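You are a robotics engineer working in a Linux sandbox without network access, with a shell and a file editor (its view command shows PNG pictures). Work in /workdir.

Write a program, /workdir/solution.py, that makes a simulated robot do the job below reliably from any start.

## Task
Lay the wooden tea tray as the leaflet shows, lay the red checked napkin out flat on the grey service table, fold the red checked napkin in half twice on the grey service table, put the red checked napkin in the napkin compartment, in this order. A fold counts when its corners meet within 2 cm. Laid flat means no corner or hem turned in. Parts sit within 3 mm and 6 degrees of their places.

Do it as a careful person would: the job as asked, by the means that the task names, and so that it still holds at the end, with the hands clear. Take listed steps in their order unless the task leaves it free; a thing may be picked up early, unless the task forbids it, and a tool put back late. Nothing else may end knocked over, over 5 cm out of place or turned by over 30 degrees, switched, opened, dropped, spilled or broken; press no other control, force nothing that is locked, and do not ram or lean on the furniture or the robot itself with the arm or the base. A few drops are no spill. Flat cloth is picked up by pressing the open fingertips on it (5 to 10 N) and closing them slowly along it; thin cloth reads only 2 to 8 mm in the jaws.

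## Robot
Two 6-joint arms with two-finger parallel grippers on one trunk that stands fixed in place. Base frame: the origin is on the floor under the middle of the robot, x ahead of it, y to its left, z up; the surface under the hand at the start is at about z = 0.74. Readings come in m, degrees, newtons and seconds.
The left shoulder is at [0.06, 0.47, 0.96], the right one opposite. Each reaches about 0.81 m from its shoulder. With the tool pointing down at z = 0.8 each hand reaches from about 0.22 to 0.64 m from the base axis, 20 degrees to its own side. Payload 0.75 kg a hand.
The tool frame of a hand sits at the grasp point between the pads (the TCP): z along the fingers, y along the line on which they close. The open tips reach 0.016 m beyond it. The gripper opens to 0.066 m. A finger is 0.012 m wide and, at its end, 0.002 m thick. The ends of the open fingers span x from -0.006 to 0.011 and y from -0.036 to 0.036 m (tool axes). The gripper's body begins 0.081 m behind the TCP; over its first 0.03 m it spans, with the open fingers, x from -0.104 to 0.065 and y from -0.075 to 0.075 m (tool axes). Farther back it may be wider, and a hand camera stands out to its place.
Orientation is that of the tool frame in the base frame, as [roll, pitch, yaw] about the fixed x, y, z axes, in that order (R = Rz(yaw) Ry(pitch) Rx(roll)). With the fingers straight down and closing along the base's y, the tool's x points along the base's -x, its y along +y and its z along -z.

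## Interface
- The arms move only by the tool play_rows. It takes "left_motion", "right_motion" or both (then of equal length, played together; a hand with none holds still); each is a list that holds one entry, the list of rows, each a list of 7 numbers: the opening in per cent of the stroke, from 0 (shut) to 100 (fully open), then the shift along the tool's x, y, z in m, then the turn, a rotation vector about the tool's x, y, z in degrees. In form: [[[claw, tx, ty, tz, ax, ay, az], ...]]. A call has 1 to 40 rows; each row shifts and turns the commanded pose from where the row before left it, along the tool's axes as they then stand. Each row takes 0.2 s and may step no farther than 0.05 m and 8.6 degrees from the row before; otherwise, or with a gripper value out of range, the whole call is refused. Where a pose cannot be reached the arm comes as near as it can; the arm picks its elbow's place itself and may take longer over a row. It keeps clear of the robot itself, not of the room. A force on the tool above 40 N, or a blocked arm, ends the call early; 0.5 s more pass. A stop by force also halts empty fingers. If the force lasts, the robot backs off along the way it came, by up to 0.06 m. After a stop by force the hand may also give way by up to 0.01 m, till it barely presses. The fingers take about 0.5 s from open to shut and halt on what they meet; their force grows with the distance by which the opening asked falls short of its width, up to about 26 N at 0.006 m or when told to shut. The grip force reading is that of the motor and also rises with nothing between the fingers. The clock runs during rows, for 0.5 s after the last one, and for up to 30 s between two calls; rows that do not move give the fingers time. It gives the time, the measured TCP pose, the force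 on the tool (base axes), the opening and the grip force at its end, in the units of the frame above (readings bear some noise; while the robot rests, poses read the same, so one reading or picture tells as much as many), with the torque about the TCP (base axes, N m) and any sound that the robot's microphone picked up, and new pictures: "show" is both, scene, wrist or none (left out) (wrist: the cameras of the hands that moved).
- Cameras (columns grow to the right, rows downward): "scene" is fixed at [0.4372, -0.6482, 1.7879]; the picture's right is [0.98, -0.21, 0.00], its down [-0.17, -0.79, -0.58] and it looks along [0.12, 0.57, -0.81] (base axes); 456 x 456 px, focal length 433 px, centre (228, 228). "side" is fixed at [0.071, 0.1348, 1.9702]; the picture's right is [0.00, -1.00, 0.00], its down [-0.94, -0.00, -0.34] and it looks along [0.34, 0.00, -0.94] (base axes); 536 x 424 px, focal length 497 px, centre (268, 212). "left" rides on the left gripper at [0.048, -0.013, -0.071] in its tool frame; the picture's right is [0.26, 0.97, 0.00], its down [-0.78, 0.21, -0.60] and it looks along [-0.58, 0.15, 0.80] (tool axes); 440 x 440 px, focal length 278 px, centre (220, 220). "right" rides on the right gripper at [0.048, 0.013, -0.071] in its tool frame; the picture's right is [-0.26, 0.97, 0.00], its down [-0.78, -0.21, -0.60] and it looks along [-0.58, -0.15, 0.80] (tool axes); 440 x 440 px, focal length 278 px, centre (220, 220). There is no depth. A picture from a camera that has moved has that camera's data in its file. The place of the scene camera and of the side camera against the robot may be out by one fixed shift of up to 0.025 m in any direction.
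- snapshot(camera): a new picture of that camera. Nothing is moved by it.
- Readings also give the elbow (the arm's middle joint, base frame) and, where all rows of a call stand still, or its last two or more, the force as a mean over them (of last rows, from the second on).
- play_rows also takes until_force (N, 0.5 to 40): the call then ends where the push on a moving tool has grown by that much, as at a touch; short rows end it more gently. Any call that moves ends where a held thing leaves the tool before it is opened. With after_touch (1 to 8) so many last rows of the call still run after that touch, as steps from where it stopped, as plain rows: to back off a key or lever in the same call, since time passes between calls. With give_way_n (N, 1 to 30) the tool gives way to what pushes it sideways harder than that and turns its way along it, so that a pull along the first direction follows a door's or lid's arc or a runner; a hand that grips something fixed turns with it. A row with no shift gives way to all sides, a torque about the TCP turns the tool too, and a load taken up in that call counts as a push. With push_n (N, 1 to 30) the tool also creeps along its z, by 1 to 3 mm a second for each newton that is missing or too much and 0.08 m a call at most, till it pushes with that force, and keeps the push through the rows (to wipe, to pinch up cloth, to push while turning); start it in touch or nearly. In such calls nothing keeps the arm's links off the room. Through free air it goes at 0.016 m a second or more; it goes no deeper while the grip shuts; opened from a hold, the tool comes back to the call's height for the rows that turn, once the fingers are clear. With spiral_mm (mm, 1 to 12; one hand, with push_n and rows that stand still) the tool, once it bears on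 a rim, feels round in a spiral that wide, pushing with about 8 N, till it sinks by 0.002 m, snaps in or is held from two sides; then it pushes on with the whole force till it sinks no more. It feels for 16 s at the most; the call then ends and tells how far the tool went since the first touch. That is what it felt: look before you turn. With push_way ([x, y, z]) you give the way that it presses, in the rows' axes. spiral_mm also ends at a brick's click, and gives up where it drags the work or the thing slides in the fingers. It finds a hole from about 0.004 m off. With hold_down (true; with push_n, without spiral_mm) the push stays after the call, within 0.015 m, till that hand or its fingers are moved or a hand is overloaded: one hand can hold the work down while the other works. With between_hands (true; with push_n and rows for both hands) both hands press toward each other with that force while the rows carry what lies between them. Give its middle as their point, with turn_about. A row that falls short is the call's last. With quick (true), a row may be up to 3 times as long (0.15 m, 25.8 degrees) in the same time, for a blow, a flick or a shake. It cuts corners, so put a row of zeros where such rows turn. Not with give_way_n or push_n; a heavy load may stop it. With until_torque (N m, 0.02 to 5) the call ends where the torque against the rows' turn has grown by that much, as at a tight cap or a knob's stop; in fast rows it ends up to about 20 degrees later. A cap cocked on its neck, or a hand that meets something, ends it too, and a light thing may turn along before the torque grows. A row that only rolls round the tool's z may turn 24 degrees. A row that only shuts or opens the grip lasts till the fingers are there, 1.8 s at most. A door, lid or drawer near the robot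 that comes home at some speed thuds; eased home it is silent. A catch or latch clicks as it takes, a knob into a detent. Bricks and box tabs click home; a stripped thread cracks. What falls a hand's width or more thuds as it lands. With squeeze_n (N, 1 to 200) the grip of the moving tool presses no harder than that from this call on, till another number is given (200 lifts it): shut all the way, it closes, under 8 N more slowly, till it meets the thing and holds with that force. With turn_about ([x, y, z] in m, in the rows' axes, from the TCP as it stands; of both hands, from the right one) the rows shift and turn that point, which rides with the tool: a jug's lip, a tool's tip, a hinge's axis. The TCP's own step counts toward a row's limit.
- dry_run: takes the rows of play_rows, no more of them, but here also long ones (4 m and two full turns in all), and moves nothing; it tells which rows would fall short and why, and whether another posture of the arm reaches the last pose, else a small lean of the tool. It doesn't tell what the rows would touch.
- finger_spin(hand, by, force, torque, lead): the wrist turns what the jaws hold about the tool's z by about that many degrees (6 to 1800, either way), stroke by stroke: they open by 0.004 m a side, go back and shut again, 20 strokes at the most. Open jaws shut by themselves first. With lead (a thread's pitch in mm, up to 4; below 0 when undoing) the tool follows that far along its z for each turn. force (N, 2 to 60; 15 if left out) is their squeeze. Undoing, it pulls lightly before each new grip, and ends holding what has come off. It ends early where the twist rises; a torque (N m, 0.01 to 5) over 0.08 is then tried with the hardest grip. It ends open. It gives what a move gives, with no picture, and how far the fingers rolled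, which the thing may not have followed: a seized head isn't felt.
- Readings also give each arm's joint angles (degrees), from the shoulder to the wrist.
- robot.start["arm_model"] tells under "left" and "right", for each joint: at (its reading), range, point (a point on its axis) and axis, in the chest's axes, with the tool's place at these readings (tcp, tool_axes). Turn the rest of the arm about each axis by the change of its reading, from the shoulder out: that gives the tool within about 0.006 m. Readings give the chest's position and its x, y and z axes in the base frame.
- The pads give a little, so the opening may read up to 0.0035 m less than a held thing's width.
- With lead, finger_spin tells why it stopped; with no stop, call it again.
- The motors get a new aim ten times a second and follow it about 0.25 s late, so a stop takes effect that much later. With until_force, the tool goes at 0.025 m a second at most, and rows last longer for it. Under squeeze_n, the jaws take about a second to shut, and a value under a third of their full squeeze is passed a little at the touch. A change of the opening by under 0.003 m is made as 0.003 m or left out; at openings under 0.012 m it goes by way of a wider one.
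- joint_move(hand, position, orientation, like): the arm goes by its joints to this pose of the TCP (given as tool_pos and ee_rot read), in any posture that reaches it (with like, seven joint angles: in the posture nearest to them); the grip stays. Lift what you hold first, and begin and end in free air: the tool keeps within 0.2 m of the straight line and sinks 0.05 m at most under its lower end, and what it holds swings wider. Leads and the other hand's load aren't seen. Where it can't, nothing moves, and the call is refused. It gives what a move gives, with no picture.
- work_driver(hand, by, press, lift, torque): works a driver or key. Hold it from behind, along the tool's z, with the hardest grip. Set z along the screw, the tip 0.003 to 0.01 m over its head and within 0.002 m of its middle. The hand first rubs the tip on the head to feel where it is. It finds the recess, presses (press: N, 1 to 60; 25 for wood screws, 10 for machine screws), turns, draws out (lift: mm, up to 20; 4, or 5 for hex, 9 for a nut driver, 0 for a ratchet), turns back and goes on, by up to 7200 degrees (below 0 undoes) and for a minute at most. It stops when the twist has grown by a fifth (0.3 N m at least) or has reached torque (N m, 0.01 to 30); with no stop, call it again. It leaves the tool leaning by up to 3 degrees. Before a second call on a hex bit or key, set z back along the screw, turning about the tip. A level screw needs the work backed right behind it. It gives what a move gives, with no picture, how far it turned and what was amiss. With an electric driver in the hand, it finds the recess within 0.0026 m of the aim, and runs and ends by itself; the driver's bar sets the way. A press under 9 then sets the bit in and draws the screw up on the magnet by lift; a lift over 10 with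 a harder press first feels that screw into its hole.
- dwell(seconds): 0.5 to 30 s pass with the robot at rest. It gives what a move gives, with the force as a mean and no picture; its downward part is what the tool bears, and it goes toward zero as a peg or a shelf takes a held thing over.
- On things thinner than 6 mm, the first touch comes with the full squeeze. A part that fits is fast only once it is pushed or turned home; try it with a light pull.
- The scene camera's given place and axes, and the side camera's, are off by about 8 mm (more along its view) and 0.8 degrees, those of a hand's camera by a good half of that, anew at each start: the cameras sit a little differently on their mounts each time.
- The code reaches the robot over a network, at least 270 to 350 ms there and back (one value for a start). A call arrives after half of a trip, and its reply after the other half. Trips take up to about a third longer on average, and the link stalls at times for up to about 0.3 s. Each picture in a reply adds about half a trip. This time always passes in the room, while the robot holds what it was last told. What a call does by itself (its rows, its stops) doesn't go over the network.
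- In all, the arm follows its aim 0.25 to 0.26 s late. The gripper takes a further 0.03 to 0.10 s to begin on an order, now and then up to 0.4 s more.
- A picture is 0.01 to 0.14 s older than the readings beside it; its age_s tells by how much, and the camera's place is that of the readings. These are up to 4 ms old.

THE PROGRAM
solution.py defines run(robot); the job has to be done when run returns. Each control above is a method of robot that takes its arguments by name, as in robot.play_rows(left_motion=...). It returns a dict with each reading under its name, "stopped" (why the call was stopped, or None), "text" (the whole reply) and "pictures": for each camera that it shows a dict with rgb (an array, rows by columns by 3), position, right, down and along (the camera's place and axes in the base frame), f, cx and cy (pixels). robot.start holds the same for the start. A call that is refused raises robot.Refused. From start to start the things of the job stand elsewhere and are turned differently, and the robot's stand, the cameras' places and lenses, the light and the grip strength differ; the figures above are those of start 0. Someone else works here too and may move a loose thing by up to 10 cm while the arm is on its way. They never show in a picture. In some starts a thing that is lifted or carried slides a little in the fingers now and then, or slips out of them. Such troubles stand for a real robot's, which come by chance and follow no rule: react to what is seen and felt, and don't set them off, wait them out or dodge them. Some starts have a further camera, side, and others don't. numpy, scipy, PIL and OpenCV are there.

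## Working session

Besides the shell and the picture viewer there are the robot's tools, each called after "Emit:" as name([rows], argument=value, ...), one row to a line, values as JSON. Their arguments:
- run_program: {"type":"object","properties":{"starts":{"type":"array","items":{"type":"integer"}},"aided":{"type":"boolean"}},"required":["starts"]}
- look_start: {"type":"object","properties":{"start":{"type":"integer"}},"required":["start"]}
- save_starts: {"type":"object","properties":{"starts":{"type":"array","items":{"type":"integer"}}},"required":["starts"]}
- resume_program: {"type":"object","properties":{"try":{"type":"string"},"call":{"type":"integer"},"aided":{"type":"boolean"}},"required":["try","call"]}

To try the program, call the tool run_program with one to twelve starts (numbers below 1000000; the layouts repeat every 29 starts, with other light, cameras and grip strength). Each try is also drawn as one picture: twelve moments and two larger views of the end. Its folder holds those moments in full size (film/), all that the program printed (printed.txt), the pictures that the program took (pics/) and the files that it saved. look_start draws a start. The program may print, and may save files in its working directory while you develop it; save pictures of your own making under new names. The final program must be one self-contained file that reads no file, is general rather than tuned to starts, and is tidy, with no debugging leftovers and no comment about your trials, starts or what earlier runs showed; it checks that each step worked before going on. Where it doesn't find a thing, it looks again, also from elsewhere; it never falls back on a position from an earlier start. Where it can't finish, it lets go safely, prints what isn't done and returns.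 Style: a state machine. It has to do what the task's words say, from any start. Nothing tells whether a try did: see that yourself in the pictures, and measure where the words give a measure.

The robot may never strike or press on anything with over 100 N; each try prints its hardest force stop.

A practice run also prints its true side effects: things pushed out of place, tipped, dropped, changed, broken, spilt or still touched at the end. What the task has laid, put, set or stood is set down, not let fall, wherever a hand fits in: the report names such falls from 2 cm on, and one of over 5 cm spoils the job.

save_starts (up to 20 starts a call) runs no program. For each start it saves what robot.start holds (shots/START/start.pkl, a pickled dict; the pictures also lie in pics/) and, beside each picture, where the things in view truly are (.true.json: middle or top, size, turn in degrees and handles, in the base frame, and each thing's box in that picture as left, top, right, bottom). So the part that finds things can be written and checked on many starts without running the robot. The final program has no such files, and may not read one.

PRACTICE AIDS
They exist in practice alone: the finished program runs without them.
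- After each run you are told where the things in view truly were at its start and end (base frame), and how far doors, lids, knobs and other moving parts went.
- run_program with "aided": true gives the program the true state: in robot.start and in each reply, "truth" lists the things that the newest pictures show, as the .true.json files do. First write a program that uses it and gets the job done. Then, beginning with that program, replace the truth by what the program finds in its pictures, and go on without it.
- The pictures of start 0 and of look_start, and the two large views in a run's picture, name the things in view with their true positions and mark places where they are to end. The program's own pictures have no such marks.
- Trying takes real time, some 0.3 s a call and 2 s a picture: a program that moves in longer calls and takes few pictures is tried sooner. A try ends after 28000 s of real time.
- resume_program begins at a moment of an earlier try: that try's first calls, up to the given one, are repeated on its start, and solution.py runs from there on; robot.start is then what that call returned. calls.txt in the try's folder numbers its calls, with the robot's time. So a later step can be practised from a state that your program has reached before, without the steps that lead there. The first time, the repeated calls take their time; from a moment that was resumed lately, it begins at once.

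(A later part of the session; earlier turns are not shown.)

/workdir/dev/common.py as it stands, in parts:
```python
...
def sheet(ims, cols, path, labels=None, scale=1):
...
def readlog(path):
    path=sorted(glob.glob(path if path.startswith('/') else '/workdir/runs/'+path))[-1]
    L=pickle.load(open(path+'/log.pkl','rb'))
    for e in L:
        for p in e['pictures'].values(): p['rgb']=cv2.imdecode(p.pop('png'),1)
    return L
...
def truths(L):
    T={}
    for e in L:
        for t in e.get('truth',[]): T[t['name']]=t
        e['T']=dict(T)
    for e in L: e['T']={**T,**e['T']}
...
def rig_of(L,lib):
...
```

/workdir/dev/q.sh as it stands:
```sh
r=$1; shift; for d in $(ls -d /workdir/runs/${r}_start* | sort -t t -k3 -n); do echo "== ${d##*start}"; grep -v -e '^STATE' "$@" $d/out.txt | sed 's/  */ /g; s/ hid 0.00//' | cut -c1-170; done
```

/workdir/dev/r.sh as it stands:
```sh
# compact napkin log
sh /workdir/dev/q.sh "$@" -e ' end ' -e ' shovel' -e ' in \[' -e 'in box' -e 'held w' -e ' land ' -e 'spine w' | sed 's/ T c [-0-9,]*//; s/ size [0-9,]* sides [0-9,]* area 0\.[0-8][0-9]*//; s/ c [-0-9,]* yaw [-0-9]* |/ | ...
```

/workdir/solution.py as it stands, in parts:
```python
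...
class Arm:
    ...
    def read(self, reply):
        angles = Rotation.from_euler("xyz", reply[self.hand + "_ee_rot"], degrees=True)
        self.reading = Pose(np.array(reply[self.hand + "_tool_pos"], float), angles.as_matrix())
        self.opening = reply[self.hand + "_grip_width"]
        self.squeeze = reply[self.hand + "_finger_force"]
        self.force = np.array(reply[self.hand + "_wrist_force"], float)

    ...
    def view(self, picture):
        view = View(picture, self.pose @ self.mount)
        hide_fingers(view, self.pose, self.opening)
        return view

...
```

Emit:
run_program(starts=[38,44,169,179,180,188,192,202,130,134,140,15], aided=true)

```text
start 38: the program ran to its end; ended at 265 s after 116 calls; force stops 0; side effects: none; picture: runs/036_start38/film.png
truly, at the start (base frame, m): small steel teapot middle [0.533, 0.534, 0.78], turned -125.0 degrees; tea infuser middle [0.425, 0.307, 0.764], turned 35.0 degrees; teapot lid middle [0.285, 0.337, 0.755], turned 0.0 degrees; clay cup middle [0.36, 0.516, 0.771], turned 153.0 degrees; red checked napkin middle [0.439, 0.065, 0.74], its own corners [[0.236, 0.186, 0.741], [0.317, -0.126, 0.741], [0.631, -0.052, 0.741], [0.55, 0.261, 0.741]], 100% lying open; grey service table top [0.57, 0.09, 0.74], turned -90.0 degrees; napkin compartment top [0.369, -0.255, 0.746], turned -90.0 degrees; wooden tea tray middle [0.438, -0.255, 0.753], turned -90.0 degrees
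truly, at the end (base frame, m): small steel teapot middle [0.533, 0.534, 0.78], turned -125.0 degrees; tea infuser middle [0.425, 0.307, 0.764], turned 35.0 degrees; teapot lid middle [0.285, 0.337, 0.755], turned 0.0 degrees; clay cup middle [0.36, 0.516, 0.771], turned 153.0 degrees; red checked napkin middle [0.348, -0.256, 0.751], its own corners [[0.429, -0.18, 0.747], [0.417, -0.182, 0.75], [0.421, -0.182, 0.749], [0.426, -0.18, 0.748]], 25% lying open; grey service table top [0.57, 0.09, 0.74], turned -90.0 degrees; napkin compartment top [0.369, -0.255, 0.746], turned -90.0 degrees; wooden tea tray middle [0.438, -0.255, 0.753], turned -90.0 degrees
  in box -21,1 tray -1,0 | real 609

start 44: the program ran to its end; ended at 234 s after 94 calls; force stops 0; side effects: none; picture: runs/036_start44/film.png
truly, at the start (base frame, m): small steel teapot middle [0.591, 0.38, 0.78], turned -140.0 degrees; tea infuser middle [0.345, 0.328, 0.764], turned -103.0 degrees; teapot lid middle [0.457, 0.404, 0.755], turned -177.0 degrees; clay cup middle [0.439, 0.546, 0.771], turned 44.0 degrees; red checked napkin middle [0.467, 0.069, 0.74], its own corners [[0.267, 0.196, 0.741], [0.339, -0.119, 0.741], [0.655, -0.053, 0.746], [0.583, 0.262, 0.741]], 100% lying open; grey service table top [0.57, 0.09, 0.74], turned -90.0 degrees; napkin compartment top [0.369, -0.255, 0.746], turned -90.0 degrees; wooden tea tray middle [0.438, -0.255, 0.753], turned -90.0 degrees
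truly, at the end (base frame, m): small steel teapot middle [0.591, 0.38, 0.78], turned -140.0 degrees; tea infuser middle [0.345, 0.328, 0.764], turned -103.0 degrees; teapot lid middle [0.457, 0.404, 0.755], turned -177.0 degrees; clay cup middle [0.439, 0.546, 0.771], turned 44.0 degrees; red checked napkin middle [0.349, -0.274, 0.752], its own corners [[0.424, -0.195, 0.747], [0.42, -0.202, 0.75], [0.425, -0.202, 0.749], [0.416, -0.192, 0.748]], 25% lying open; grey service table top [0.57, 0.09, 0.74], turned -90.0 degrees; napkin compartment top [0.369, -0.255, 0.746], turned -90.0 degrees; wooden tea tray middle [0.438, -0.255, 0.753], turned -90.0 degrees
  in box -16,-14 tray 0,2 | real 517

start 169: the program ran to its end; ended at 160 s after 73 calls; force stops 0; side effects: none; picture: runs/036_start169/film.png
truly, at the start (base frame, m): small steel teapot middle [0.588, 0.442, 0.78], turned 53.0 degrees; tea infuser middle [0.51, 0.288, 0.764], turned 6.0 degrees; teapot lid middle [0.339, 0.27, 0.755], turned -105.0 degrees; clay cup middle [0.45, 0.42, 0.771], turned -104.0 degrees; red checked napkin middle [0.435, 0.051, 0.741], its own corners [[0.327, 0.257, 0.755], [0.231, -0.048, 0.741], [0.538, -0.149, 0.741], [0.632, 0.16, 0.741]], 100% lying open; grey service table top [0.52, 0.04, 0.74], turned -90.0 degrees; napkin compartment top [0.319, -0.305, 0.746], turned -90.0 degrees; wooden tea tray middle [0.388, -0.305, 0.753], turned -90.0 degrees
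truly, at the end (base frame, m): small steel teapot middle [0.588, 0.442, 0.78], turned 53.0 degrees; tea infuser middle [0.51, 0.288, 0.764], turned 6.0 degrees; teapot lid middle [0.339, 0.27, 0.755], turned -105.0 degrees; clay cup middle [0.45, 0.42, 0.771], turned -104.0 degrees; red checked napkin middle [0.373, 0.015, 0.74], its own corners [[0.22, 0.19, 0.741], [0.202, -0.129, 0.741], [0.523, -0.152, 0.741], [0.534, 0.171, 0.741]], 100% lying open; grey service table top [0.52, 0.04, 0.74], turned -90.0 degrees; napkin compartment top [0.319, -0.305, 0.746], turned -90.0 degrees; wooden tea tray middle [0.388, -0.305, 0.753], turned -90.0 degrees
Not done: the job stops at the step fold_once. | real 185

start 179: the program ran to its end; ended at 271 s after 107 calls; force stops 0; side effects: none; picture: runs/036_start179/film.png
truly, at the start (base frame, m): small steel teapot middle [0.539, 0.492, 0.78], turned -147.0 degrees; tea infuser middle [0.452, 0.294, 0.764], turned 158.0 degrees; teapot lid middle [0.654, 0.266, 0.755], turned 89.0 degrees; clay cup middle [0.313, 0.293, 0.771], turned 84.0 degrees; red checked napkin middle [0.437, 0.047, 0.741], its own corners [[0.22, 0.139, 0.741], [0.346, -0.134, 0.779], [0.644, -0.043, 0.741], [0.521, 0.255, 0.741]], 100% lying open; grey service table top [0.57, 0.09, 0.74], turned -90.0 degrees; napkin compartment top [0.369, -0.255, 0.746], turned -90.0 degrees; wooden tea tray middle [0.438, -0.255, 0.753], turned -90.0 degrees
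truly, at the end (base frame, m): small steel teapot middle [0.539, 0.492, 0.78], turned -147.0 degrees; tea infuser middle [0.452, 0.294, 0.764], turned 158.0 degrees; teapot lid middle [0.654, 0.266, 0.755], turned 89.0 degrees; clay cup middle [0.313, 0.293, 0.771], turned 84.0 degrees; red checked napkin middle [0.361, -0.258, 0.749], its own corners [[0.444, -0.178, 0.747], [0.43, -0.19, 0.75], [0.43, -0.177, 0.749], [0.436, -0.177, 0.748]], 27% lying open; grey service table top [0.57, 0.09, 0.74], turned -90.0 degrees; napkin compartment top [0.369, -0.255, 0.746], turned -90.0 degrees; wooden tea tray middle [0.438, -0.255, 0.753], turned -90.0 degrees
  in box -11,-3 tray -1,0 | real 617

start 180: the program ran to its end; ended at 250 s after 101 calls; force stops 0; side effects: none; picture: runs/036_start180/film.png
truly, at the start (base frame, m): small steel teapot middle [0.632, 0.411, 0.78], turned -107.0 degrees; tea infuser middle [0.369, 0.424, 0.764], turned -143.0 degrees; teapot lid middle [0.504, 0.427, 0.755], turned -7.0 degrees; clay cup middle [0.445, 0.268, 0.771], turned -31.0 degrees; red checked napkin middle [0.382, 0.054, 0.74], its own corners [[0.22, 0.226, 0.741], [0.213, -0.097, 0.74], [0.536, -0.111, 0.741], [0.543, 0.212, 0.741]], 100% lying open; grey service table top [0.57, 0.09, 0.74], turned -90.0 degrees; napkin compartment top [0.369, -0.255, 0.746], turned -90.0 degrees; wooden tea tray middle [0.438, -0.255, 0.753], turned -90.0 degrees
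truly, at the end (base frame, m): small steel teapot middle [0.632, 0.411, 0.78], turned -107.0 degrees; tea infuser middle [0.369, 0.424, 0.764], turned -143.0 degrees; teapot lid middle [0.504, 0.427, 0.755], turned -7.0 degrees; clay cup middle [0.445, 0.268, 0.771], turned -31.0 degrees; red checked napkin middle [0.351, -0.267, 0.751], its own corners [[0.431, -0.192, 0.747], [0.426, -0.196, 0.749], [0.428, -0.197, 0.749], [0.426, -0.193, 0.748]], 25% lying open; grey service table top [0.57, 0.09, 0.74], turned -90.0 degrees; napkin compartment top [0.369, -0.255, 0.746], turned -90.0 degrees; wooden tea tray middle [0.438, -0.255, 0.753], turned -90.0 degrees
  in box -16,-8 tray 1,3 | real 566

start 188: the program ran to its end; ended at 313 s after 142 calls; force stops 0; side effects: none; picture: runs/036_start188/film.png
truly, at the start (base frame, m): small steel teapot middle [0.459, 0.448, 0.78], turned -82.0 degrees; tea infuser middle [0.294, 0.391, 0.764], turned 102.0 degrees; teapot lid middle [0.433, 0.311, 0.755], turned 35.0 degrees; clay cup middle [0.323, 0.486, 0.771], turned -23.0 degrees; red checked napkin middle [0.386, 0.087, 0.74], its own corners [[0.193, 0.219, 0.729], [0.252, -0.097, 0.741], [0.57, -0.041, 0.741], [0.509, 0.276, 0.741]], 100% lying open; grey service table top [0.57, 0.09, 0.74], turned -90.0 degrees; napkin compartment top [0.369, -0.255, 0.746], turned -90.0 degrees; wooden tea tray middle [0.438, -0.255, 0.753], turned -90.0 degrees
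truly, at the end (base frame, m): small steel teapot middle [0.459, 0.448, 0.78], turned -82.0 degrees; tea infuser middle [0.294, 0.391, 0.764], turned 102.0 degrees; teapot lid middle [0.433, 0.311, 0.755], turned 35.0 degrees; clay cup middle [0.323, 0.486, 0.771], turned -23.0 degrees; red checked napkin middle [0.363, -0.261, 0.749], its own corners [[0.443, -0.185, 0.747], [0.444, -0.196, 0.75], [0.444, -0.193, 0.749], [0.436, -0.185, 0.748]], 26% lying open; grey service table top [0.57, 0.09, 0.74], turned -90.0 degrees; napkin compartment top [0.369, -0.255, 0.746], turned -90.0 degrees; wooden tea tray middle [0.438, -0.255, 0.753], turned -90.0 degrees
  in box -6,-4 tray 2,-1 | real 672

start 192: the program ran to its end; ended at 280 s after 110 calls; force stops 0; side effects: none; picture: runs/036_start192/film.png
truly, at the start (base frame, m): small steel teapot middle [0.497, 0.481, 0.78], turned 83.0 degrees; tea infuser middle [0.475, 0.278, 0.764], turned 87.0 degrees; teapot lid middle [0.439, 0.614, 0.755], turned -130.0 degrees; clay cup middle [0.295, 0.311, 0.771], turned -60.0 degrees; red checked napkin middle [0.394, 0.062, 0.74], its own corners [[0.315, 0.284, 0.741], [0.189, -0.007, 0.715], [0.465, -0.132, 0.771], [0.604, 0.142, 0.741]], 100% lying open; grey service table top [0.57, 0.09, 0.74], turned -90.0 degrees; napkin compartment top [0.369, -0.255, 0.746], turned -90.0 degrees; wooden tea tray middle [0.438, -0.255, 0.753], turned -90.0 degrees
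truly, at the end (base frame, m): small steel teapot middle [0.497, 0.481, 0.78], turned 83.0 degrees; tea infuser middle [0.475, 0.278, 0.764], turned 87.0 degrees; teapot lid middle [0.439, 0.614, 0.755], turned -130.0 degrees; clay cup middle [0.295, 0.311, 0.771], turned -60.0 degrees; red checked napkin middle [0.363, -0.268, 0.751], its own corners [[0.443, -0.195, 0.747], [0.437, -0.203, 0.75], [0.439, -0.188, 0.748], [0.437, -0.189, 0.747]], 28% lying open; grey service table top [0.57, 0.09, 0.74], turned -90.0 degrees; napkin compartment top [0.369, -0.255, 0.746], turned -90.0 degrees; wooden tea tray middle [0.438, -0.255, 0.753], turned -90.0 degrees
  in box -8,-13 tray 0,1 | real 601

start 202: the program ran to its end; ended at 193 s after 93 calls; force stops 0; side effects: none; picture: runs/036_start202/film.png
truly, at the start (base frame, m): small steel teapot middle [0.592, 0.358, 0.78], turned -107.0 degrees; tea infuser middle [0.626, 0.217, 0.764], turned 9.0 degrees; teapot lid middle [0.415, 0.261, 0.755], turned -173.0 degrees; clay cup middle [0.378, 0.404, 0.771], turned 146.0 degrees; red checked napkin middle [0.478, 0.005, 0.74], its own corners [[0.278, 0.13, 0.741], [0.352, -0.184, 0.746], [0.668, -0.116, 0.741], [0.594, 0.198, 0.741]], 100% lying open; grey service table top [0.62, 0.04, 0.74], turned -90.0 degrees; napkin compartment top [0.419, -0.305, 0.746], turned -90.0 degrees
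truly, at the end (base frame, m): small steel teapot middle [0.592, 0.358, 0.78], turned -107.0 degrees; tea infuser middle [0.626, 0.217, 0.764], turned 9.0 degrees; teapot lid middle [0.415, 0.261, 0.755], turned -173.0 degrees; clay cup middle [0.378, 0.404, 0.771], turned 146.0 degrees; red checked napkin middle [0.472, -0.002, 0.74], its own corners [[0.3, 0.151, 0.741], [0.312, -0.161, 0.741], [0.632, -0.159, 0.741], [0.623, 0.165, 0.741]], 100% lying open; grey service table top [0.62, 0.04, 0.74], turned -90.0 degrees; napkin compartment top [0.416, -0.294, 0.746], turned -92.0 degrees; wooden tea tray middle [0.485, -0.296, 0.753], turned -92.0 degrees
Not done: the job stops at the step fold_once. | real 235

start 130: the program ran to its end; ended at 283 s after 120 calls; force stops 0; side effects: none; picture: runs/036_start130/film.png
truly, at the start (base frame, m): small steel teapot middle [0.459, 0.448, 0.78], turned -82.0 degrees; tea infuser middle [0.294, 0.391, 0.764], turned 102.0 degrees; teapot lid middle [0.433, 0.311, 0.755], turned 35.0 degrees; clay cup middle [0.323, 0.486, 0.771], turned -23.0 degrees; red checked napkin middle [0.386, 0.087, 0.74], its own corners [[0.193, 0.219, 0.729], [0.252, -0.097, 0.741], [0.57, -0.041, 0.741], [0.509, 0.276, 0.741]], 100% lying open; grey service table top [0.57, 0.09, 0.74], turned -90.0 degrees; napkin compartment top [0.369, -0.255, 0.746], turned -90.0 degrees; wooden tea tray middle [0.438, -0.255, 0.753], turned -90.0 degrees
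truly, at the end (base frame, m): small steel teapot middle [0.459, 0.448, 0.78], turned -82.0 degrees; tea infuser middle [0.294, 0.391, 0.764], turned 102.0 degrees; teapot lid middle [0.433, 0.311, 0.755], turned 35.0 degrees; clay cup middle [0.323, 0.486, 0.771], turned -23.0 degrees; red checked napkin middle [0.365, -0.258, 0.749], its own corners [[0.456, -0.185, 0.747], [0.437, -0.185, 0.75], [0.435, -0.183, 0.748], [0.446, -0.184, 0.748]], 27% lying open; grey service table top [0.57, 0.09, 0.74], turned -90.0 degrees; napkin compartment top [0.369, -0.255, 0.746], turned -90.0 degrees; wooden tea tray middle [0.438, -0.255, 0.753], turned -90.0 degrees
  in box -6,-3 tray 2,-1 | real 620

start 134: the program ran to its end; ended at 295 s after 122 calls; force stops 0; side effects: none; picture: runs/036_start134/film.png
truly, at the start (base frame, m): small steel teapot middle [0.497, 0.481, 0.78], turned 83.0 degrees; tea infuser middle [0.475, 0.278, 0.764], turned 87.0 degrees; teapot lid middle [0.439, 0.614, 0.755], turned -130.0 degrees; clay cup middle [0.295, 0.311, 0.771], turned -60.0 degrees; red checked napkin middle [0.394, 0.062, 0.74], its own corners [[0.315, 0.284, 0.741], [0.189, -0.007, 0.715], [0.465, -0.132, 0.771], [0.604, 0.142, 0.741]], 100% lying open; grey service table top [0.57, 0.09, 0.74], turned -90.0 degrees; napkin compartment top [0.369, -0.255, 0.746], turned -90.0 degrees; wooden tea tray middle [0.438, -0.255, 0.753], turned -90.0 degrees
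truly, at the end (base frame, m): small steel teapot middle [0.497, 0.481, 0.78], turned 83.0 degrees; tea infuser middle [0.475, 0.278, 0.764], turned 87.0 degrees; teapot lid middle [0.439, 0.614, 0.755], turned -130.0 degrees; clay cup middle [0.295, 0.311, 0.771], turned -60.0 degrees; red checked napkin middle [0.361, -0.261, 0.749], its own corners [[0.449, -0.186, 0.747], [0.431, -0.185, 0.75], [0.432, -0.186, 0.749], [0.442, -0.187, 0.748]], 28% lying open; grey service table top [0.57, 0.09, 0.74], turned -90.0 degrees; napkin compartment top [0.369, -0.255, 0.746], turned -90.0 degrees; wooden tea tray middle [0.438, -0.255, 0.753], turned -90.0 degrees
  in box -10,-5 tray -3,2 | real 592

start 140: the program ran to its end; ended at 150 s after 70 calls; force stops 0; side effects: none; picture: runs/036_start140/film.png
truly, at the start (base frame, m): small steel teapot middle [0.588, 0.442, 0.78], turned 53.0 degrees; tea infuser middle [0.51, 0.288, 0.764], turned 6.0 degrees; teapot lid middle [0.339, 0.27, 0.755], turned -105.0 degrees; clay cup middle [0.45, 0.42, 0.771], turned -104.0 degrees; red checked napkin middle [0.435, 0.051, 0.741], its own corners [[0.327, 0.257, 0.755], [0.231, -0.048, 0.741], [0.538, -0.149, 0.741], [0.632, 0.159, 0.741]], 100% lying open; grey service table top [0.52, 0.04, 0.74], turned -90.0 degrees; napkin compartment top [0.319, -0.305, 0.746], turned -90.0 degrees; wooden tea tray middle [0.388, -0.305, 0.753], turned -90.0 degrees; tea tray leaflet middle [0.697, -0.17, 0.873], turned -91.0 degrees
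truly, at the end (base frame, m): small steel teapot middle [0.588, 0.442, 0.78], turned 53.0 degrees; tea infuser middle [0.51, 0.288, 0.764], turned 6.0 degrees; teapot lid middle [0.339, 0.27, 0.755], turned -105.0 degrees; clay cup middle [0.45, 0.42, 0.771], turned -104.0 degrees; red checked napkin middle [0.374, 0.015, 0.74], its own corners [[0.222, 0.191, 0.741], [0.203, -0.129, 0.741], [0.523, -0.154, 0.741], [0.538, 0.17, 0.741]], 100% lying open; grey service table top [0.52, 0.04, 0.74], turned -90.0 degrees; napkin compartment top [0.319, -0.305, 0.746], turned -90.0 degrees; wooden tea tray middle [0.388, -0.305, 0.753], turned -90.0 degrees
Not done: the job stops at the step fold_once. | real 166

start 15: the program ran to its end; ended at 241 s after 104 calls; force stops 0; side effects: none; picture: runs/036_start15/film.png
truly, at the start (base frame, m): small steel teapot middle [0.591, 0.38, 0.78], turned -140.0 degrees; tea infuser middle [0.345, 0.328, 0.764], turned -103.0 degrees; teapot lid middle [0.457, 0.404, 0.755], turned -177.0 degrees; clay cup middle [0.439, 0.546, 0.771], turned 44.0 degrees; red checked napkin middle [0.467, 0.069, 0.74], its own corners [[0.267, 0.196, 0.741], [0.339, -0.119, 0.741], [0.655, -0.053, 0.746], [0.583, 0.262, 0.741]], 100% lying open; grey service table top [0.57, 0.09, 0.74], turned -90.0 degrees; napkin compartment top [0.369, -0.255, 0.746], turned -90.0 degrees; wooden tea tray middle [0.438, -0.255, 0.753], turned -90.0 degrees
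truly, at the end (base frame, m): small steel teapot middle [0.591, 0.38, 0.78], turned -140.0 degrees; tea infuser middle [0.345, 0.328, 0.764], turned -103.0 degrees; teapot lid middle [0.457, 0.404, 0.755], turned -177.0 degrees; clay cup middle [0.439, 0.546, 0.771], turned 44.0 degrees; red checked napkin middle [0.363, -0.259, 0.75], its own corners [[0.443, -0.184, 0.747], [0.439, -0.191, 0.75], [0.44, -0.187, 0.749], [0.438, -0.184, 0.748]], 26% lying open; grey service table top [0.57, 0.09, 0.74], turned -90.0 degrees; napkin compartment top [0.369, -0.255, 0.746], turned -90.0 degrees; wooden tea tray middle [0.438, -0.255, 0.753], turned -90.0 degrees
  in box -6,-5 tray 1,1 | real 562
```

```bash
cd /workdir/dev; sh r.sh 036 | grep -v 'tray 1.00.*MAXX' | sed 's/ tray 1.00.*//' | cut -c1-260; grep -h fold_once ../runs/036_start{169,202,140}/out.txt | sort | uniq -c
```

```text
== 15
 saw6 c 465,68 yaw 12 sides 323,321,314,321 area 0.986 | top 6 sides 323,323,323,323 drag left -131,135 0 by -16,17; drag right -131,-135 0 by -75,8;
 saw6 c 420,45 yaw 0 sides 323,320,318,324 area 0.977 | top 9 sides 323,319,315,324 shut w 22 22;
 saw2 | top 15 -8,2 | 0,6 balanced -1.5 2.3; shut w 22 38; stripes 17,-26;
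 saw2 | top 32 0,4 | 8,3 | -1,-4 MAX 9
 saw2 c 355,81 yaw -1 hid 0.01 | top 36 -1,5 | 8,3 | -1,-3 MAX 10
 saw2 | top 40 -5,0 | 1,4 | -2,3 MAX 9
== 38
 saw8 c 439,65 yaw 13 sides 322,324,324,324 area 0.991 | top 2 sides 323,322,323,323 drag left -131,135 0 by 15,22; drag right -131,-135 -10 by -55,13;
 saw8 c 420,51 yaw 2 sides 320,317,324,325 area 0.984 | top 8 sides 321,316,319,323 shut w 26 31;
 saw2 | top 15 -6,2 | 2,5 balanced 0.0 2.5; shut w 23 47; stripes 17,-26;
 saw2 | top 29 0,5 | 8,0 | -1,-3 MAX 11
 saw2 | top 34 -2,7 | 6,1 | -3,-1 MAX 9
 saw2 | top 37 -3,0 | 4,0 | 5,2 MAX 13
== 44
 saw6 c 466,68 yaw 12 sides 326,322,320,324 area 0.999 | top 6 sides 323,323,323,323 drag left -131,135 0 by -16,16; drag right -131,-135 0 by -75,8;
 saw6 c 423,45 yaw 1 sides 324,320,320,326 area 0.988 | top 6 sides 322,320,318,323 shut w 22 19;
 saw2 | top 15 -5,3 | -1,6 balanced -0.5 3.9; shut w 29 24; stripes 18,-26;
 saw2 | top 32 -10,10 | 10,2 | -13,-1 MAX 14
 saw2 | top 32 -10,10 | 10,1 | -13,-1 MAX 14
 saw2 | top 39 -8,3 | 5,0 | -9,10 MAX 13
== 130
 saw8 c 386,89 yaw 9 sides 313,320,326,325 area 0.993 | top 2 sides 321,322,323,323 drag left 131,135 0 by 64,-52; drag right 131,-111 30 by 15,-56;
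 saw6 c 427,58 yaw -6 sides 320,324,326,324 area 0.987 | top 5 sides 320,323,322,322 drag left -131,135 0 by -22,-16; drag right -131,-135 0 by 1,-17;
 saw8 c 421,52 yaw -2 sides 321,324,324,325 area 0.985 | top 3 sides 317,323,321,323 shut w 21 24;
 saw2 | top 15 -10,5 | -3,5 balanced 0.0 1.2; shut w 102 114; stripes 17,-30;
 saw2 | top 22 -7,8 | -2,0 | 5,-2 MAX 16
 saw2 | top 21 -7,9 | 2,-1 | 7,-2 MAX 20
 saw2 | top 27 -10,1 | -2,2 | 11,-1 MAX 21
== 134
 saw8 c 395,62 yaw -27 sides 329,316,287,295 area 0.962 | top 31 sides 322,318,308,309 drag left 111,135 10 by -20,57; drag right 131,-111 20 by 77,15;
 saw6 c 428,74 yaw -4 sides 310,320,325,314 area 0.955 | top 15 sides 307,322,323,315 drag left 131,135 0 by 2,2; drag right -131,-135 0 by 3,-39;
 saw6 c 418,50 yaw 0 sides 321,318,323,317 area 0.943 | top 4 sides 318,318,319,315 drag left 131,135 0 by 9,6; drag right -131,-135 0 by 3,-2;
 saw6 c 419,51 yaw 0 sides 323,317,318,317 area 0.943 | top 4 sides 320,318,316,317 drag left 131,135 0 by 7,5; drag right -131,-135 0 by -1,-2;
 saw6 c 420,52 yaw 0 sides 323,315,320,318 area 0.945 | top 4 sides 321,317,316,319 shut w 24 24;
 saw2 | top 15 -9,2 | -1,1 balanced -1.2 3.5; shut w 21 30; stripes 20,-26;
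 saw2 | top 26 -5,6 | -1,2 | 4,-4 MAX 13
 saw2 | top 24 -7,7 | 0,1 | 3,-3 MAX 14
 saw2 | top 27 -7,-1 | 1,-1 | 10,-1 MAX 18
== 140
 saw4 c 427,54 yaw -19 sides 330,326,324,325 area 0.992 | top 15 sides 321,320,323,322 drag left -91,135 -10 by -101,-55; drag right -111,-135 0 by -30,-69;
 saw8 c 374,13 yaw -4 sides 317,323,322,326 area 0.986 | top 7 sides 317,321,321,324fold_once: the napkin is not where it was;
 saw8 c 374,13 yaw -4 sides 317,323,322,326 area 0.985 | top 7 sides 317,321,321,324fold_once: the napkin is not where it was;
 saw8 c 374,13 yaw -4 sides 318,323,322,325 area 0.984 | top 7 sides 317,321,321,324fold_once: the napkin is not where it was;
 saw6 c 375,13 yaw -3 sides 317,322,323,326 area 0.986 | top 7 sides 317,321,321,324fold_once: the napkin is not where it was;
 saw6 c 375,13 yaw -3 sides 317,322,322,326 area 0.986 hid 0.01 | top 7 sides 317,321,321,324fold_once: the napkin is not where it was;
 saw8 c 374,13 yaw -4 sides 316,322,322,326 area 0.984 | top 7 sides 317,321,321,324fold_once: the napkin is not where it was;Not done: the job stops at the step fold_once.;
== 169
 saw6 c 428,55 yaw -18 sides 328,327,324,323 area 0.987 | top 15 sides 320,320,323,323 drag left -91,135 -10 by -101,-56; drag right -111,-135 0 by -28,-69;
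 saw8 c 372,14 yaw -3 sides 315,320,323,325 area 0.976 | top 7 sides 315,320,322,323fold_once: the napkin is not where it was;
 saw8 c 372,13 yaw -3 sides 315,321,323,325 area 0.977 | top 7 sides 315,320,322,323fold_once: the napkin is not where it was;
 saw8 c 372,13 yaw -3 sides 315,320,323,324 area 0.977 | top 7 sides 315,320,322,323fold_once: the napkin is not where it was;
 saw8 c 373,14 yaw -3 sides 315,320,323,324 area 0.977 | top 7 sides 315,320,322,323fold_once: the napkin is not where it was;
 saw8 c 372,14 yaw -3 sides 314,321,323,324 area 0.976 | top 7 sides 315,320,322,323fold_once: the napkin is not where it was;
 saw8 c 373,14 yaw -3 sides 314,320,322,326 area 0.977 | top 7 sides 315,320,322,323fold_once: the napkin is not where it was;Not done: the job stops at the step fold_once.;
== 179
 saw10 c 437,45 yaw 20 sides 327,297,308,324 area 0.968 hid 0.03 | top 39 sides 323,303,314,322 drag left -131,135 0 by 33,57; drag right -131,-135 -10 by -79,4;
 saw6 c 405,39 yaw 1 sides 293,321,325,324 area 0.942 | top 16 sides 292,319,323,323 drag left 131,135 0 by 37,4; drag right 131,-111 20 by 12,3;
 saw8 c 420,47 yaw -1 sides 320,318,321,321 area 0.972 | top 4 sides 317,318,320,321 shut w 27 23;
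 saw2 | top 15 -7,2 | 0,5 balanced -0.5 2.0; shut w 23 49; stripes 18,-27;
 saw2 | top 26 -7,8 | 4,2 | -1,-3 MAX 14
 saw2 | top 28 -7,10 | 3,2 | -1,-2 MAX 14
 saw2 | top 30 -8,1 | 0,13 | 6,0 MAX 19
== 180
 saw8 c 384,54 yaw -2 sides 323,323,327,321 area 0.987 | top 2 sides 323,323,323,323 drag left 131,135 0 by 37,2; drag right 131,-111 20 by 38,-1;
 saw6 c 415,53 yaw -5 sides 322,323,328,322 area 0.994 | top 1 sides 322,323,324,323 shut w 19 45;
 saw2 | top 16 -12,7 | 0,6 balanced 0.3 0.6; shut w 26 26; stripes 17,-26;
 saw2 | top 27 -4,1 | 4,2 | -1,-6 MAX 9
 saw2 | top 28 -6,2 | 5,2 | -1,-6 MAX 12
 saw2 | top 36 -5,-1 | 2,-1 | -2,4 MAX 7
== 188
 saw6 c 387,90 yaw 9 sides 312,319,327,323 area 0.986 | top 2 sides 321,322,323,323 drag left 131,135 0 by 64,-52; drag right 131,-111 30 by 14,-58;
 saw6 c 426,57 yaw -6 sides 319,323,326,321 area 0.982 | top 5 sides 319,322,322,321 drag left -131,135 0 by -21,-15; drag right -131,-135 0 by 4,-17;
 saw6 c 422,51 yaw -2 sides 321,324,324,322 area 0.982 | top 4 sides 319,322,320,322 shut w 19 19;
 saw2 | top 15 -9,5 | -2,6 balanced 0.3 1.2; shut w 67 41; stripes 10,-27;REDO;
 saw2 | top 16 -6,5 | -1,3 balanced -1.5 -1.1; shut w 19 26; stripes 17,-24;
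 saw2 | top 24 -2,6 | 2,3 | -11,9 MAX 15
 saw3 | top 26 -3,7 | 3,3 | -8,11 MAX 15
 saw2 | top 25 -7,0 | 0,3 | -8,8 MAX 14
== 192
 saw8 c 391,65 yaw -27 sides 330,323,294,304 area 0.972 | top 31 sides 322,318,308,309 drag left 111,135 10 by -24,53; drag right 131,-111 20 by 81,16;
 saw6 c 429,64 yaw -7 sides 295,323,326,318 area 0.931 | top 18 sides 290,322,323,317 drag left 131,135 0 by 3,6; drag right -131,-135 0 by 5,-32;
 saw6 c 417,51 yaw 0 sides 328,320,323,320 area 0.984 | top 3 sides 323,321,321,320 shut w 29 23;
 saw2 | top 14 -8,10 | -3,7 balanced -1.7 0.7; shut w 26 34; stripes 19,-24;
 saw2 | top 27 -5,6 | -2,16 | -2,-6 MAX 16
 saw2 | top 28 -6,7 | 1,16 | -3,-7 MAX 16
 saw2 | top 38 -6,6 | 2,15 | -2,-1 MAX 15
== 202
 saw6 c 479,2 yaw 12 sides 327,324,321,324 area 0.999 | top 6 sides 323,323,323,323 drag left -131,135 0 by 26,25; drag right -131,-111 0 by -37,18;
 saw6 c 466,2 yaw 6 sides 315,307,318,325 area 0.960 | top 12 sides 312,309,317,324 drag left -131,135 0 by 14,13; drag right -131,-135 0 by -9,-5;
 saw6 c 462,-2 yaw 5 sides 326,310,322,324 area 0.974 | top 7 sides 322,309,322,324 drag left 111,135 20 by 25,-9; drag right 131,-111 30 by 6,-11;
 saw6 c 474,-6 yaw 2 sides 327,315,321,324 area 0.974 | top 4 sides 323,312,320,324fold_once: the napkin is not where it was;
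 saw6 c 473,-6 yaw 2 sides 326,314,323,324 area 0.974 | top 4 sides 323,312,320,324fold_once: the napkin is not where it was;
 saw6 c 474,-6 yaw 2 sides 327,314,321,324 area 0.973 | top 4 sides 323,312,320,324fold_once: the napkin is not where it was;
 saw6 c 474,-6 yaw 2 sides 327,314,321,324 area 0.974 | top 4 sides 323,312,320,324fold_once: the napkin is not where it was;
 saw6 c 474,-6 yaw 2 sides 326,314,321,324 area 0.974 | top 4 sides 323,312,320,324fold_once: the napkin is not where it was;
 saw6 c 474,-6 yaw 2 sides 327,315,321,324 area 0.974 | top 4 sides 323,312,320,324fold_once: the napkin is not where it was;Not done: the job stops at the step fold_once.;
      3 Not done: the job stops at the step fold_once.
     18 fold_once: the napkin is not where it was
```

```bash
cd /workdir/dev; head -8 ../runs/036_start169/out.txt; grep -m3 ' end ' ../runs/035_start169/out.txt ../runs/034_start140/out.txt ../runs/035_start202/out.txt; cat show.py; cat common.py
```

```text
  saw6 c 428,55 yaw -18 size 341,335 sides 328,327,324,323 area 0.987 hid 0.00 | T c 435,51 top 15 open 1.0 sides 320,320,323,323
   drag left -91,135 -10 by -101,-56
   drag right -111,-135 0 by -28,-69
  saw8 c 372,14 yaw -3 size 326,332 sides 315,320,323,325 area 0.976 hid 0.00 | T c 373,15 top 7 open 1.0 sides 315,320,322,323
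   end left reach 8.5 strip 3.0 offset -0.7 1
fold_once: the napkin is not where it was
  saw8 c 372,13 yaw -3 size 326,332 sides 315,321,323,325 area 0.977 hid 0.00 | T c 373,15 top 7 open 1.0 sides 315,320,322,323
   end left reach 8.5 strip 3.0 offset -0.7 1
../runs/035_start169/out.txt:   end left reach 10.0 strip 3.0 offset -0.7 1
../runs/035_start169/out.txt:   end right reach 22.5 strip 3.0 offset -2.5 1
../runs/035_start169/out.txt:   end left reach 2.5 strip 19.0 offset 1.5 1
../runs/034_start140/out.txt:   end left reach 8.5 strip 3.0 offset -2.0 1
../runs/034_start140/out.txt:   end right reach 23.0 strip 25.0 offset -3.0 1
../runs/034_start140/out.txt:   end left reach 1.0 strip 20.5 offset 2.0 1
../runs/035_start202/out.txt:   end left reach 10.0 strip 3.0 offset 0.5 1
../runs/035_start202/out.txt:   end right reach 20.0 strip 25.0 offset -3.0 1
../runs/035_start202/out.txt:   end left reach 2.5 strip 20.5 offset -4.0 1
"""show.py RUN cam tag1,tag2 starts... : sheet of snapshots"""
import sys
from common import *
run,cam,tags=sys.argv[1:4]; ims=[]; lab=[]; tags=tags.split(',')
for s in sys.argv[4:]:
    L=readlog(f'{run}_start{s}')
    for t in tags:
        c=cam
        if ':' in t: c,t=t.split(':')
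        k=-1
        if '#' in t: t,k=t.split('#'); k=int(k)
        es=[e for e in L if e['tag']==t and c in e['pictures']]
        if not es: ims.append(np.zeros((10,10,3),np.uint8)); lab.append(''); continue
        p=es[min(k,len(es)-1)]['pictures'][c]
        if c=='side': im=ortho(p,.17,.66,-.19,.39,.745,.0018)
        elif c=='scene':
            u=proj(p,[.42,.07,.8]); d=np.linalg.norm(p['position']-[.42,.07,.8]); h=p['f']*.27/d; im=crop(p['rgb'],u,h,150/h)[0]
        else: im=cv2.resize(p['rgb'],(300,300),interpolation=cv2.INTER_AREA)
        ims.append(np.clip(im*(110/max(im.mean(),40))**.7,0,255).astype(np.uint8)); lab.append(f'{s} {t}')
sheet(ims,len(tags) if len(tags)>2 else 4 if len(tags)==2 else 5,'/workdir/view/a.png',lab)
import pickle, json, glob, os, numpy as np, cv2
from PIL import Image, ImageDraw
def load(s):
    return pickle.load(open(f'/workdir/shots/{s}/start.pkl','rb'))
def truth(s):
    d={}
    for f in glob.glob(f'/workdir/shots/{s}/pics/*.true.json'):
        for t in json.load(open(f))['things']: d[t['name']]=t
    return d
def sheet(ims, cols, path, labels=None, scale=1):
    ims=[np.asarray(i) for i in ims]
    ims=[np.dstack([i]*3) if i.ndim==2 else i for i in ims]
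    if scale!=1: ims=[cv2.resize(i,None,fx=scale,fy=scale,interpolation=cv2.INTER_CUBIC if scale>1 else cv2.INTER_AREA) for i in ims]
    h=max(i.shape[0] for i in ims); w=max(i.shape[1] for i in ims)
    rows=(len(ims)+cols-1)//cols
    S=np.zeros((rows*h,cols*w,3),np.uint8)
    for k,i in enumerate(ims):
        r,c=divmod(k,cols); S[r*h:r*h+i.shape[0],c*w:c*w+i.shape[1]]=i
        if labels: cv2.putText(S,str(labels[k]),(c*w+4,r*h+16),0,0.55,(255,255,0),1,cv2.LINE_AA)
    Image.fromarray(S).save(path)
def proj(p,X):
    d=np.asarray(X,float)-p['position']; z=d@p['along']
    return np.stack([p['cx']+p['f']*(d@p['right'])/z,p['cy']+p['f']*(d@p['down'])/z],-1)
def back(p,uv,z):
    uv=np.asarray(uv,float)
    d=np.asarray(p['along'])+((uv[...,0:1]-p['cx'])*p['right']+(uv[...,1:2]-p['cy'])*p['down'])/p['f']
    return p['position']+d*((z-p['position'][2])/d[...,2:3])
def circ(c,r,z,n=64):
    a=np.linspace(0,2*np.pi,n,endpoint=False); return np.stack([c[0]+r*np.cos(a),c[1]+r*np.sin(a),np.full(n,z)],1)
def crop(im,c,h,k,gain=1.0):
    M=np.array([[k,0,(h-c[0])*k],[0,k,(h-c[1])*k]],float)
    o=cv2.warpAffine(im,M,(int(2*h*k),int(2*h*k)),flags=cv2.INTER_CUBIC)
    return np.clip(o*gain,0,255).astype(np.uint8),(lambda uv:(np.asarray(uv)-c+h)*k)
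def dots(im,uv,col=(255,255,0),r=1):
    for u in np.asarray(uv).reshape(-1,2):
        if np.all(np.abs(u)<1e4): cv2.circle(im,(int(round(u[0]*16)),int(round(u[1]*16))),r*16,col,-1,cv2.LINE_AA,4)
def ortho(p,x0,x1,y0,y1,z,res=0.001):
    """rows: x falling, columns: y falling (as the robot sees it)"""
    X,Y=np.meshgrid(np.arange(x1,x0,-res),np.arange(y1,y0,-res),indexing='ij')
    uv=proj(p,np.stack([X,Y,np.full_like(X,z)],-1)).astype(np.float32)
    return cv2.remap(p['rgb'],uv[...,0]-0.5,uv[...,1]-0.5,cv2.INTER_CUBIC)
def readlog(path):
    path=sorted(glob.glob(path if path.startswith('/') else '/workdir/runs/'+path))[-1]
    L=pickle.load(open(path+'/log.pkl','rb'))
    for e in L:
        for p in e['pictures'].values(): p['rgb']=cv2.imdecode(p.pop('png'),1)
    return L
np.set_printoptions(precision=4,suppress=True,linewidth=200)
from scipy.spatial.transform import Rotation as _Rot
def views(L,lib,h):
    """calibrated views of a log: [(entry, View, tool)]"""
    Pose,View=lib['Pose'],lib['View']
    tool=lambda e:Pose(np.array(e[h+'_tool_pos']),_Rot.from_euler('xyz',e[h+'_ee_rot'],degrees=True).as_matrix())
    es=[e for e in L if h in e['pictures']]
    best=None
    for e in [e for e in es if e[h+'_grip_width']>.0655][:4]:
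        m=tool(e).inverse()@View(e['pictures'][h]).camera; m.R=_Rot.from_matrix(m.R).as_matrix()
        r=lib['locate_camera'](e['pictures'][h],m,0.066)
        if best is None or r[1]>best[1]: best=r
    out=[]
    for e in es:
        v=View(e['pictures'][h],tool(e)@best[0]); lib['hide_fingers'](v,tool(e),e[h+'_grip_width']); out.append((e,v,tool(e)))
    return out
def truths(L):
    T={}
    for e in L:
        for t in e.get('truth',[]): T[t['name']]=t
        e['T']=dict(T)
    for e in L: e['T']={**T,**e['T']}
def draw(v,pts,k=1,gain=1.3,c=None,h=220,mask=False):
    im=v.rgb.copy()
    if mask: im[...,2]=np.where(v.clear<.5,np.maximum(im[...,2],90),im[...,2])
    im,T=crop(im,np.array([220,220]) if c is None else c,h,k,gain)
    for P,col in zip(pts,[(255,255,0),(0,255,255),(255,0,255),(0,255,0)]*5): dots(im,T(v.project(P)),col)
    return im
def scatter(x,y,c=None,w=260,h=220,title=''):
    im=np.full((h,w,3),255,np.uint8); x=np.asarray(x,float); y=np.asarray(y,float); c=np.zeros(len(x),int) if c is None else np.asarray(c,int)
    x0,x1,y0,y1=x.min(),x.max(),y.min(),y.max(); U=lambda a:10+(a-x0)/(x1-x0+1e-12)*(w-20); V=lambda b:h-16-(b-y0)/(y1-y0+1e-12)*(h-36)
    cv2.line(im,(0,int(V(0))),(w,int(V(0))),(200,200,200)); cv2.line(im,(int(np.clip(U(0),-9,w+9)),0),(int(np.clip(U(0),-9,w+9)),h),(200,200,200))
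    for a,b,k in zip(x,y,c): cv2.circle(im,(int(U(a)),int(V(b))),1,[(220,0,0),(0,0,220),(0,160,0),(200,0,200),(0,0,0)][k%5],-1)
    cv2.putText(im,'%s y %.3g..%.3g'%(title,y0,y1),(2,12),0,.4,(0,0,0)); cv2.putText(im,'x %.3g..%.3g'%(x0,x1),(2,h-3),0,.4,(0,0,0)); cv2.rectangle(im,(0,0),(w-1,h-1),(0,0,0))
    return im
def rig_of(L,lib):
    class R_: pass
    r=R_(); r.start=L[0]
    if 'left' not in L[0]['pictures'] or 'right' not in L[0]['pictures']:
        r.start=dict(L[0],pictures={h:next(e for e in L if h in e['pictures'])['pictures'][h] for h in('left','right')})
    rig=lib['Rig'](r); ns=[e['notes'] for e in L if 'cal' in e.get('notes',{})]
    if ns:
        for h in ('left','right'): a=rig[h]; a.offsets,a.shift,p,R=ns[-1]['cal'][h]; a.mount=lib['Pose'](p,R)
        rig.tray=lib['Pose'](*ns[-1]['tray'])
    return rig
```

```bash
cd /workdir/dev; cat > t_end.py <<'E'
import sys
from common import *
lib={}; exec(''.join(open(f).read() for f in sorted(glob.glob('src/*.py'))),lib)
ims=[]
for run in sys.argv[1:]:
    L=readlog(run); rig=rig_of(L,lib); truths(L)
    e=[e for e in L if e['tag']=='fold_once' and 'right' in e['pictures']][0]
    a=rig['right']; a.read(e); v=a.view(e['pictures']['right'])
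    end=lib['toe_of'](a); end[2]=.74
    c=lib['Cloth']([v],end,.1)
    ims+= [v.rgb, cv2.resize(np.dstack([np.clip(c.red*100,0,255),np.clip(c.pale*100,0,255),c.mask*120+c.seen*60]).astype(np.uint8),(440,440),interpolation=cv2.INTER_NEAREST)]
    print(end, e['T']['red checked napkin']['own_corners'])
sheet(ims,4,'/workdir/view/a.png')
E
python3 t_end.py 036_start169 035_start169 036_start202 036_start140
```

```text
[ 0.3617 -0.1249  0.74  ] [[0.22, 0.19, 0.741], [0.202, -0.129, 0.741], [0.523, -0.152, 0.741], [0.534, 0.171, 0.741]]
[ 0.3743 -0.1208  0.74  ] [[0.217, 0.186, 0.741], [0.214, -0.133, 0.741], [0.533, -0.139, 0.741], [0.532, 0.183, 0.741]]
[ 0.4727 -0.1473  0.74  ] [[0.3, 0.151, 0.741], [0.312, -0.161, 0.741], [0.632, -0.159, 0.741], [0.623, 0.165, 0.741]]
[ 0.3644 -0.1293  0.74  ] [[0.222, 0.191, 0.741], [0.203, -0.129, 0.741], [0.523, -0.154, 0.741], [0.538, 0.17, 0.741]]
```

View /workdir/view/a.png

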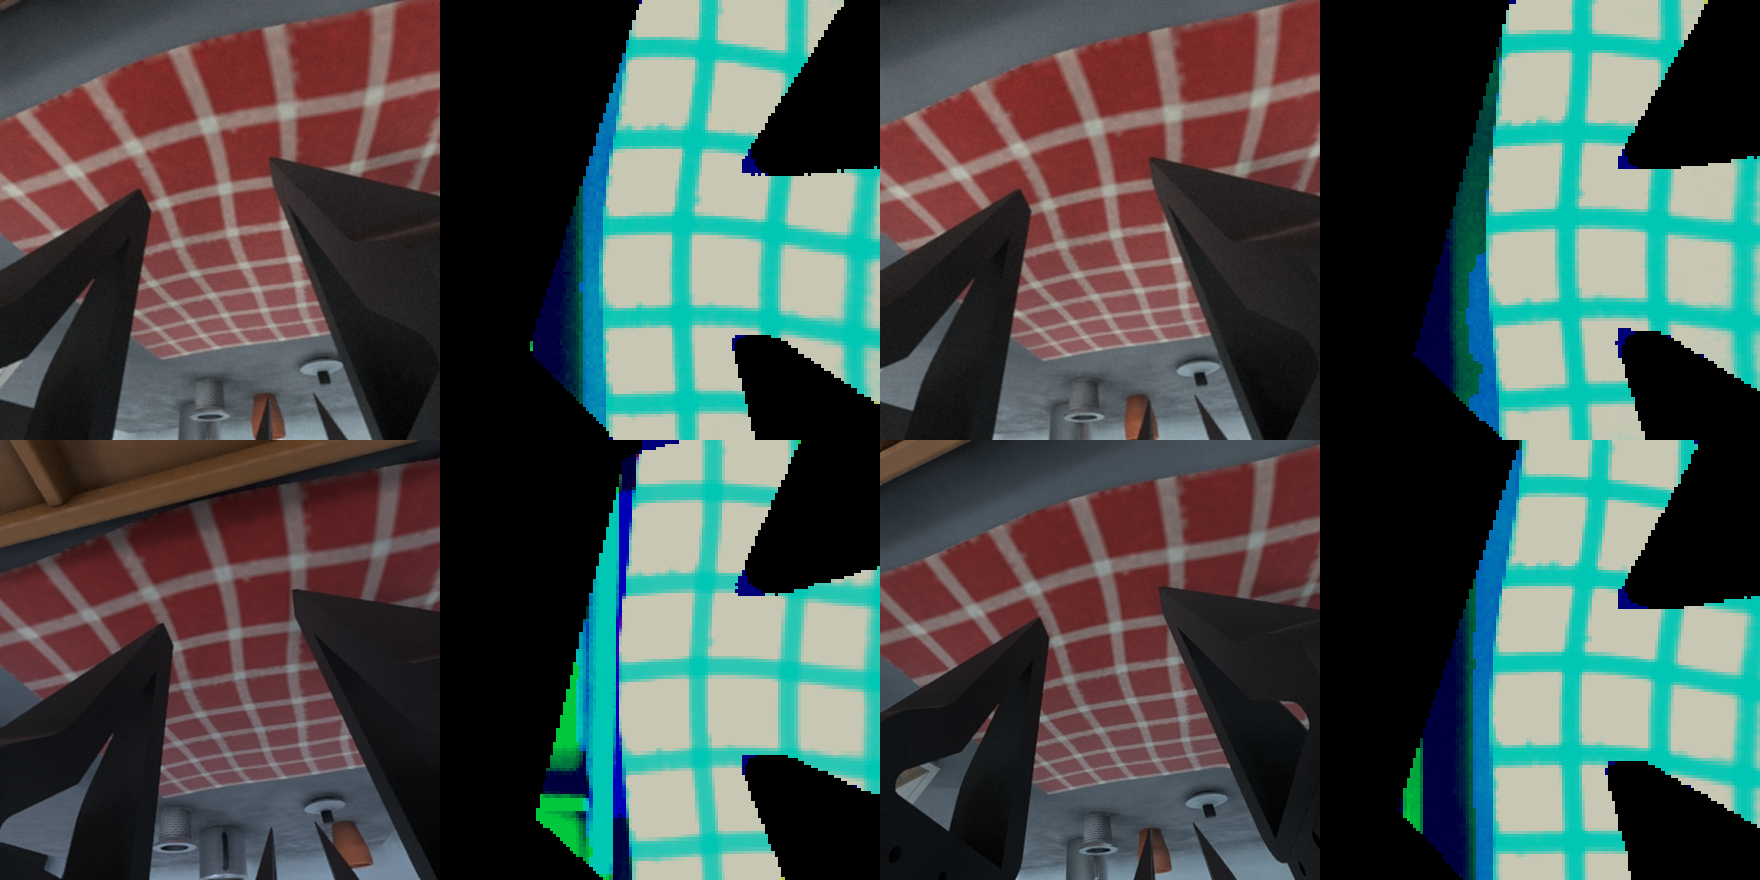

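```bash
cd /workdir/dev; for d in ../runs/03[456]_start*; do echo ${d##*/} $(grep -m4 ' end ' $d/out.txt | awk '{printf "%s/%s ",$4,$6}'); done | column -c 200; sed -i "s/for run in sys.argv\[1:\]:/hand,tag=sys.argv[1:3]\nfor run in sys.argv[3:]:/; s/'fold_once' and 'right'/tag and hand/; s/rig\['right'\]/rig[hand]/; s/\['pictures'\]\['right'\]/['pictures'][hand]/; /print(end/d; s/sheet(ims,4,'\/workdir\/view\/a.png')/sheet(ims,6,'\/workdir\/view\/a.png',scale=.6)/" t_end.py; python3 t_end.py left fold_once 036_start{169,202,140,134,15,38}
```

```text
bash: column: command not found
```

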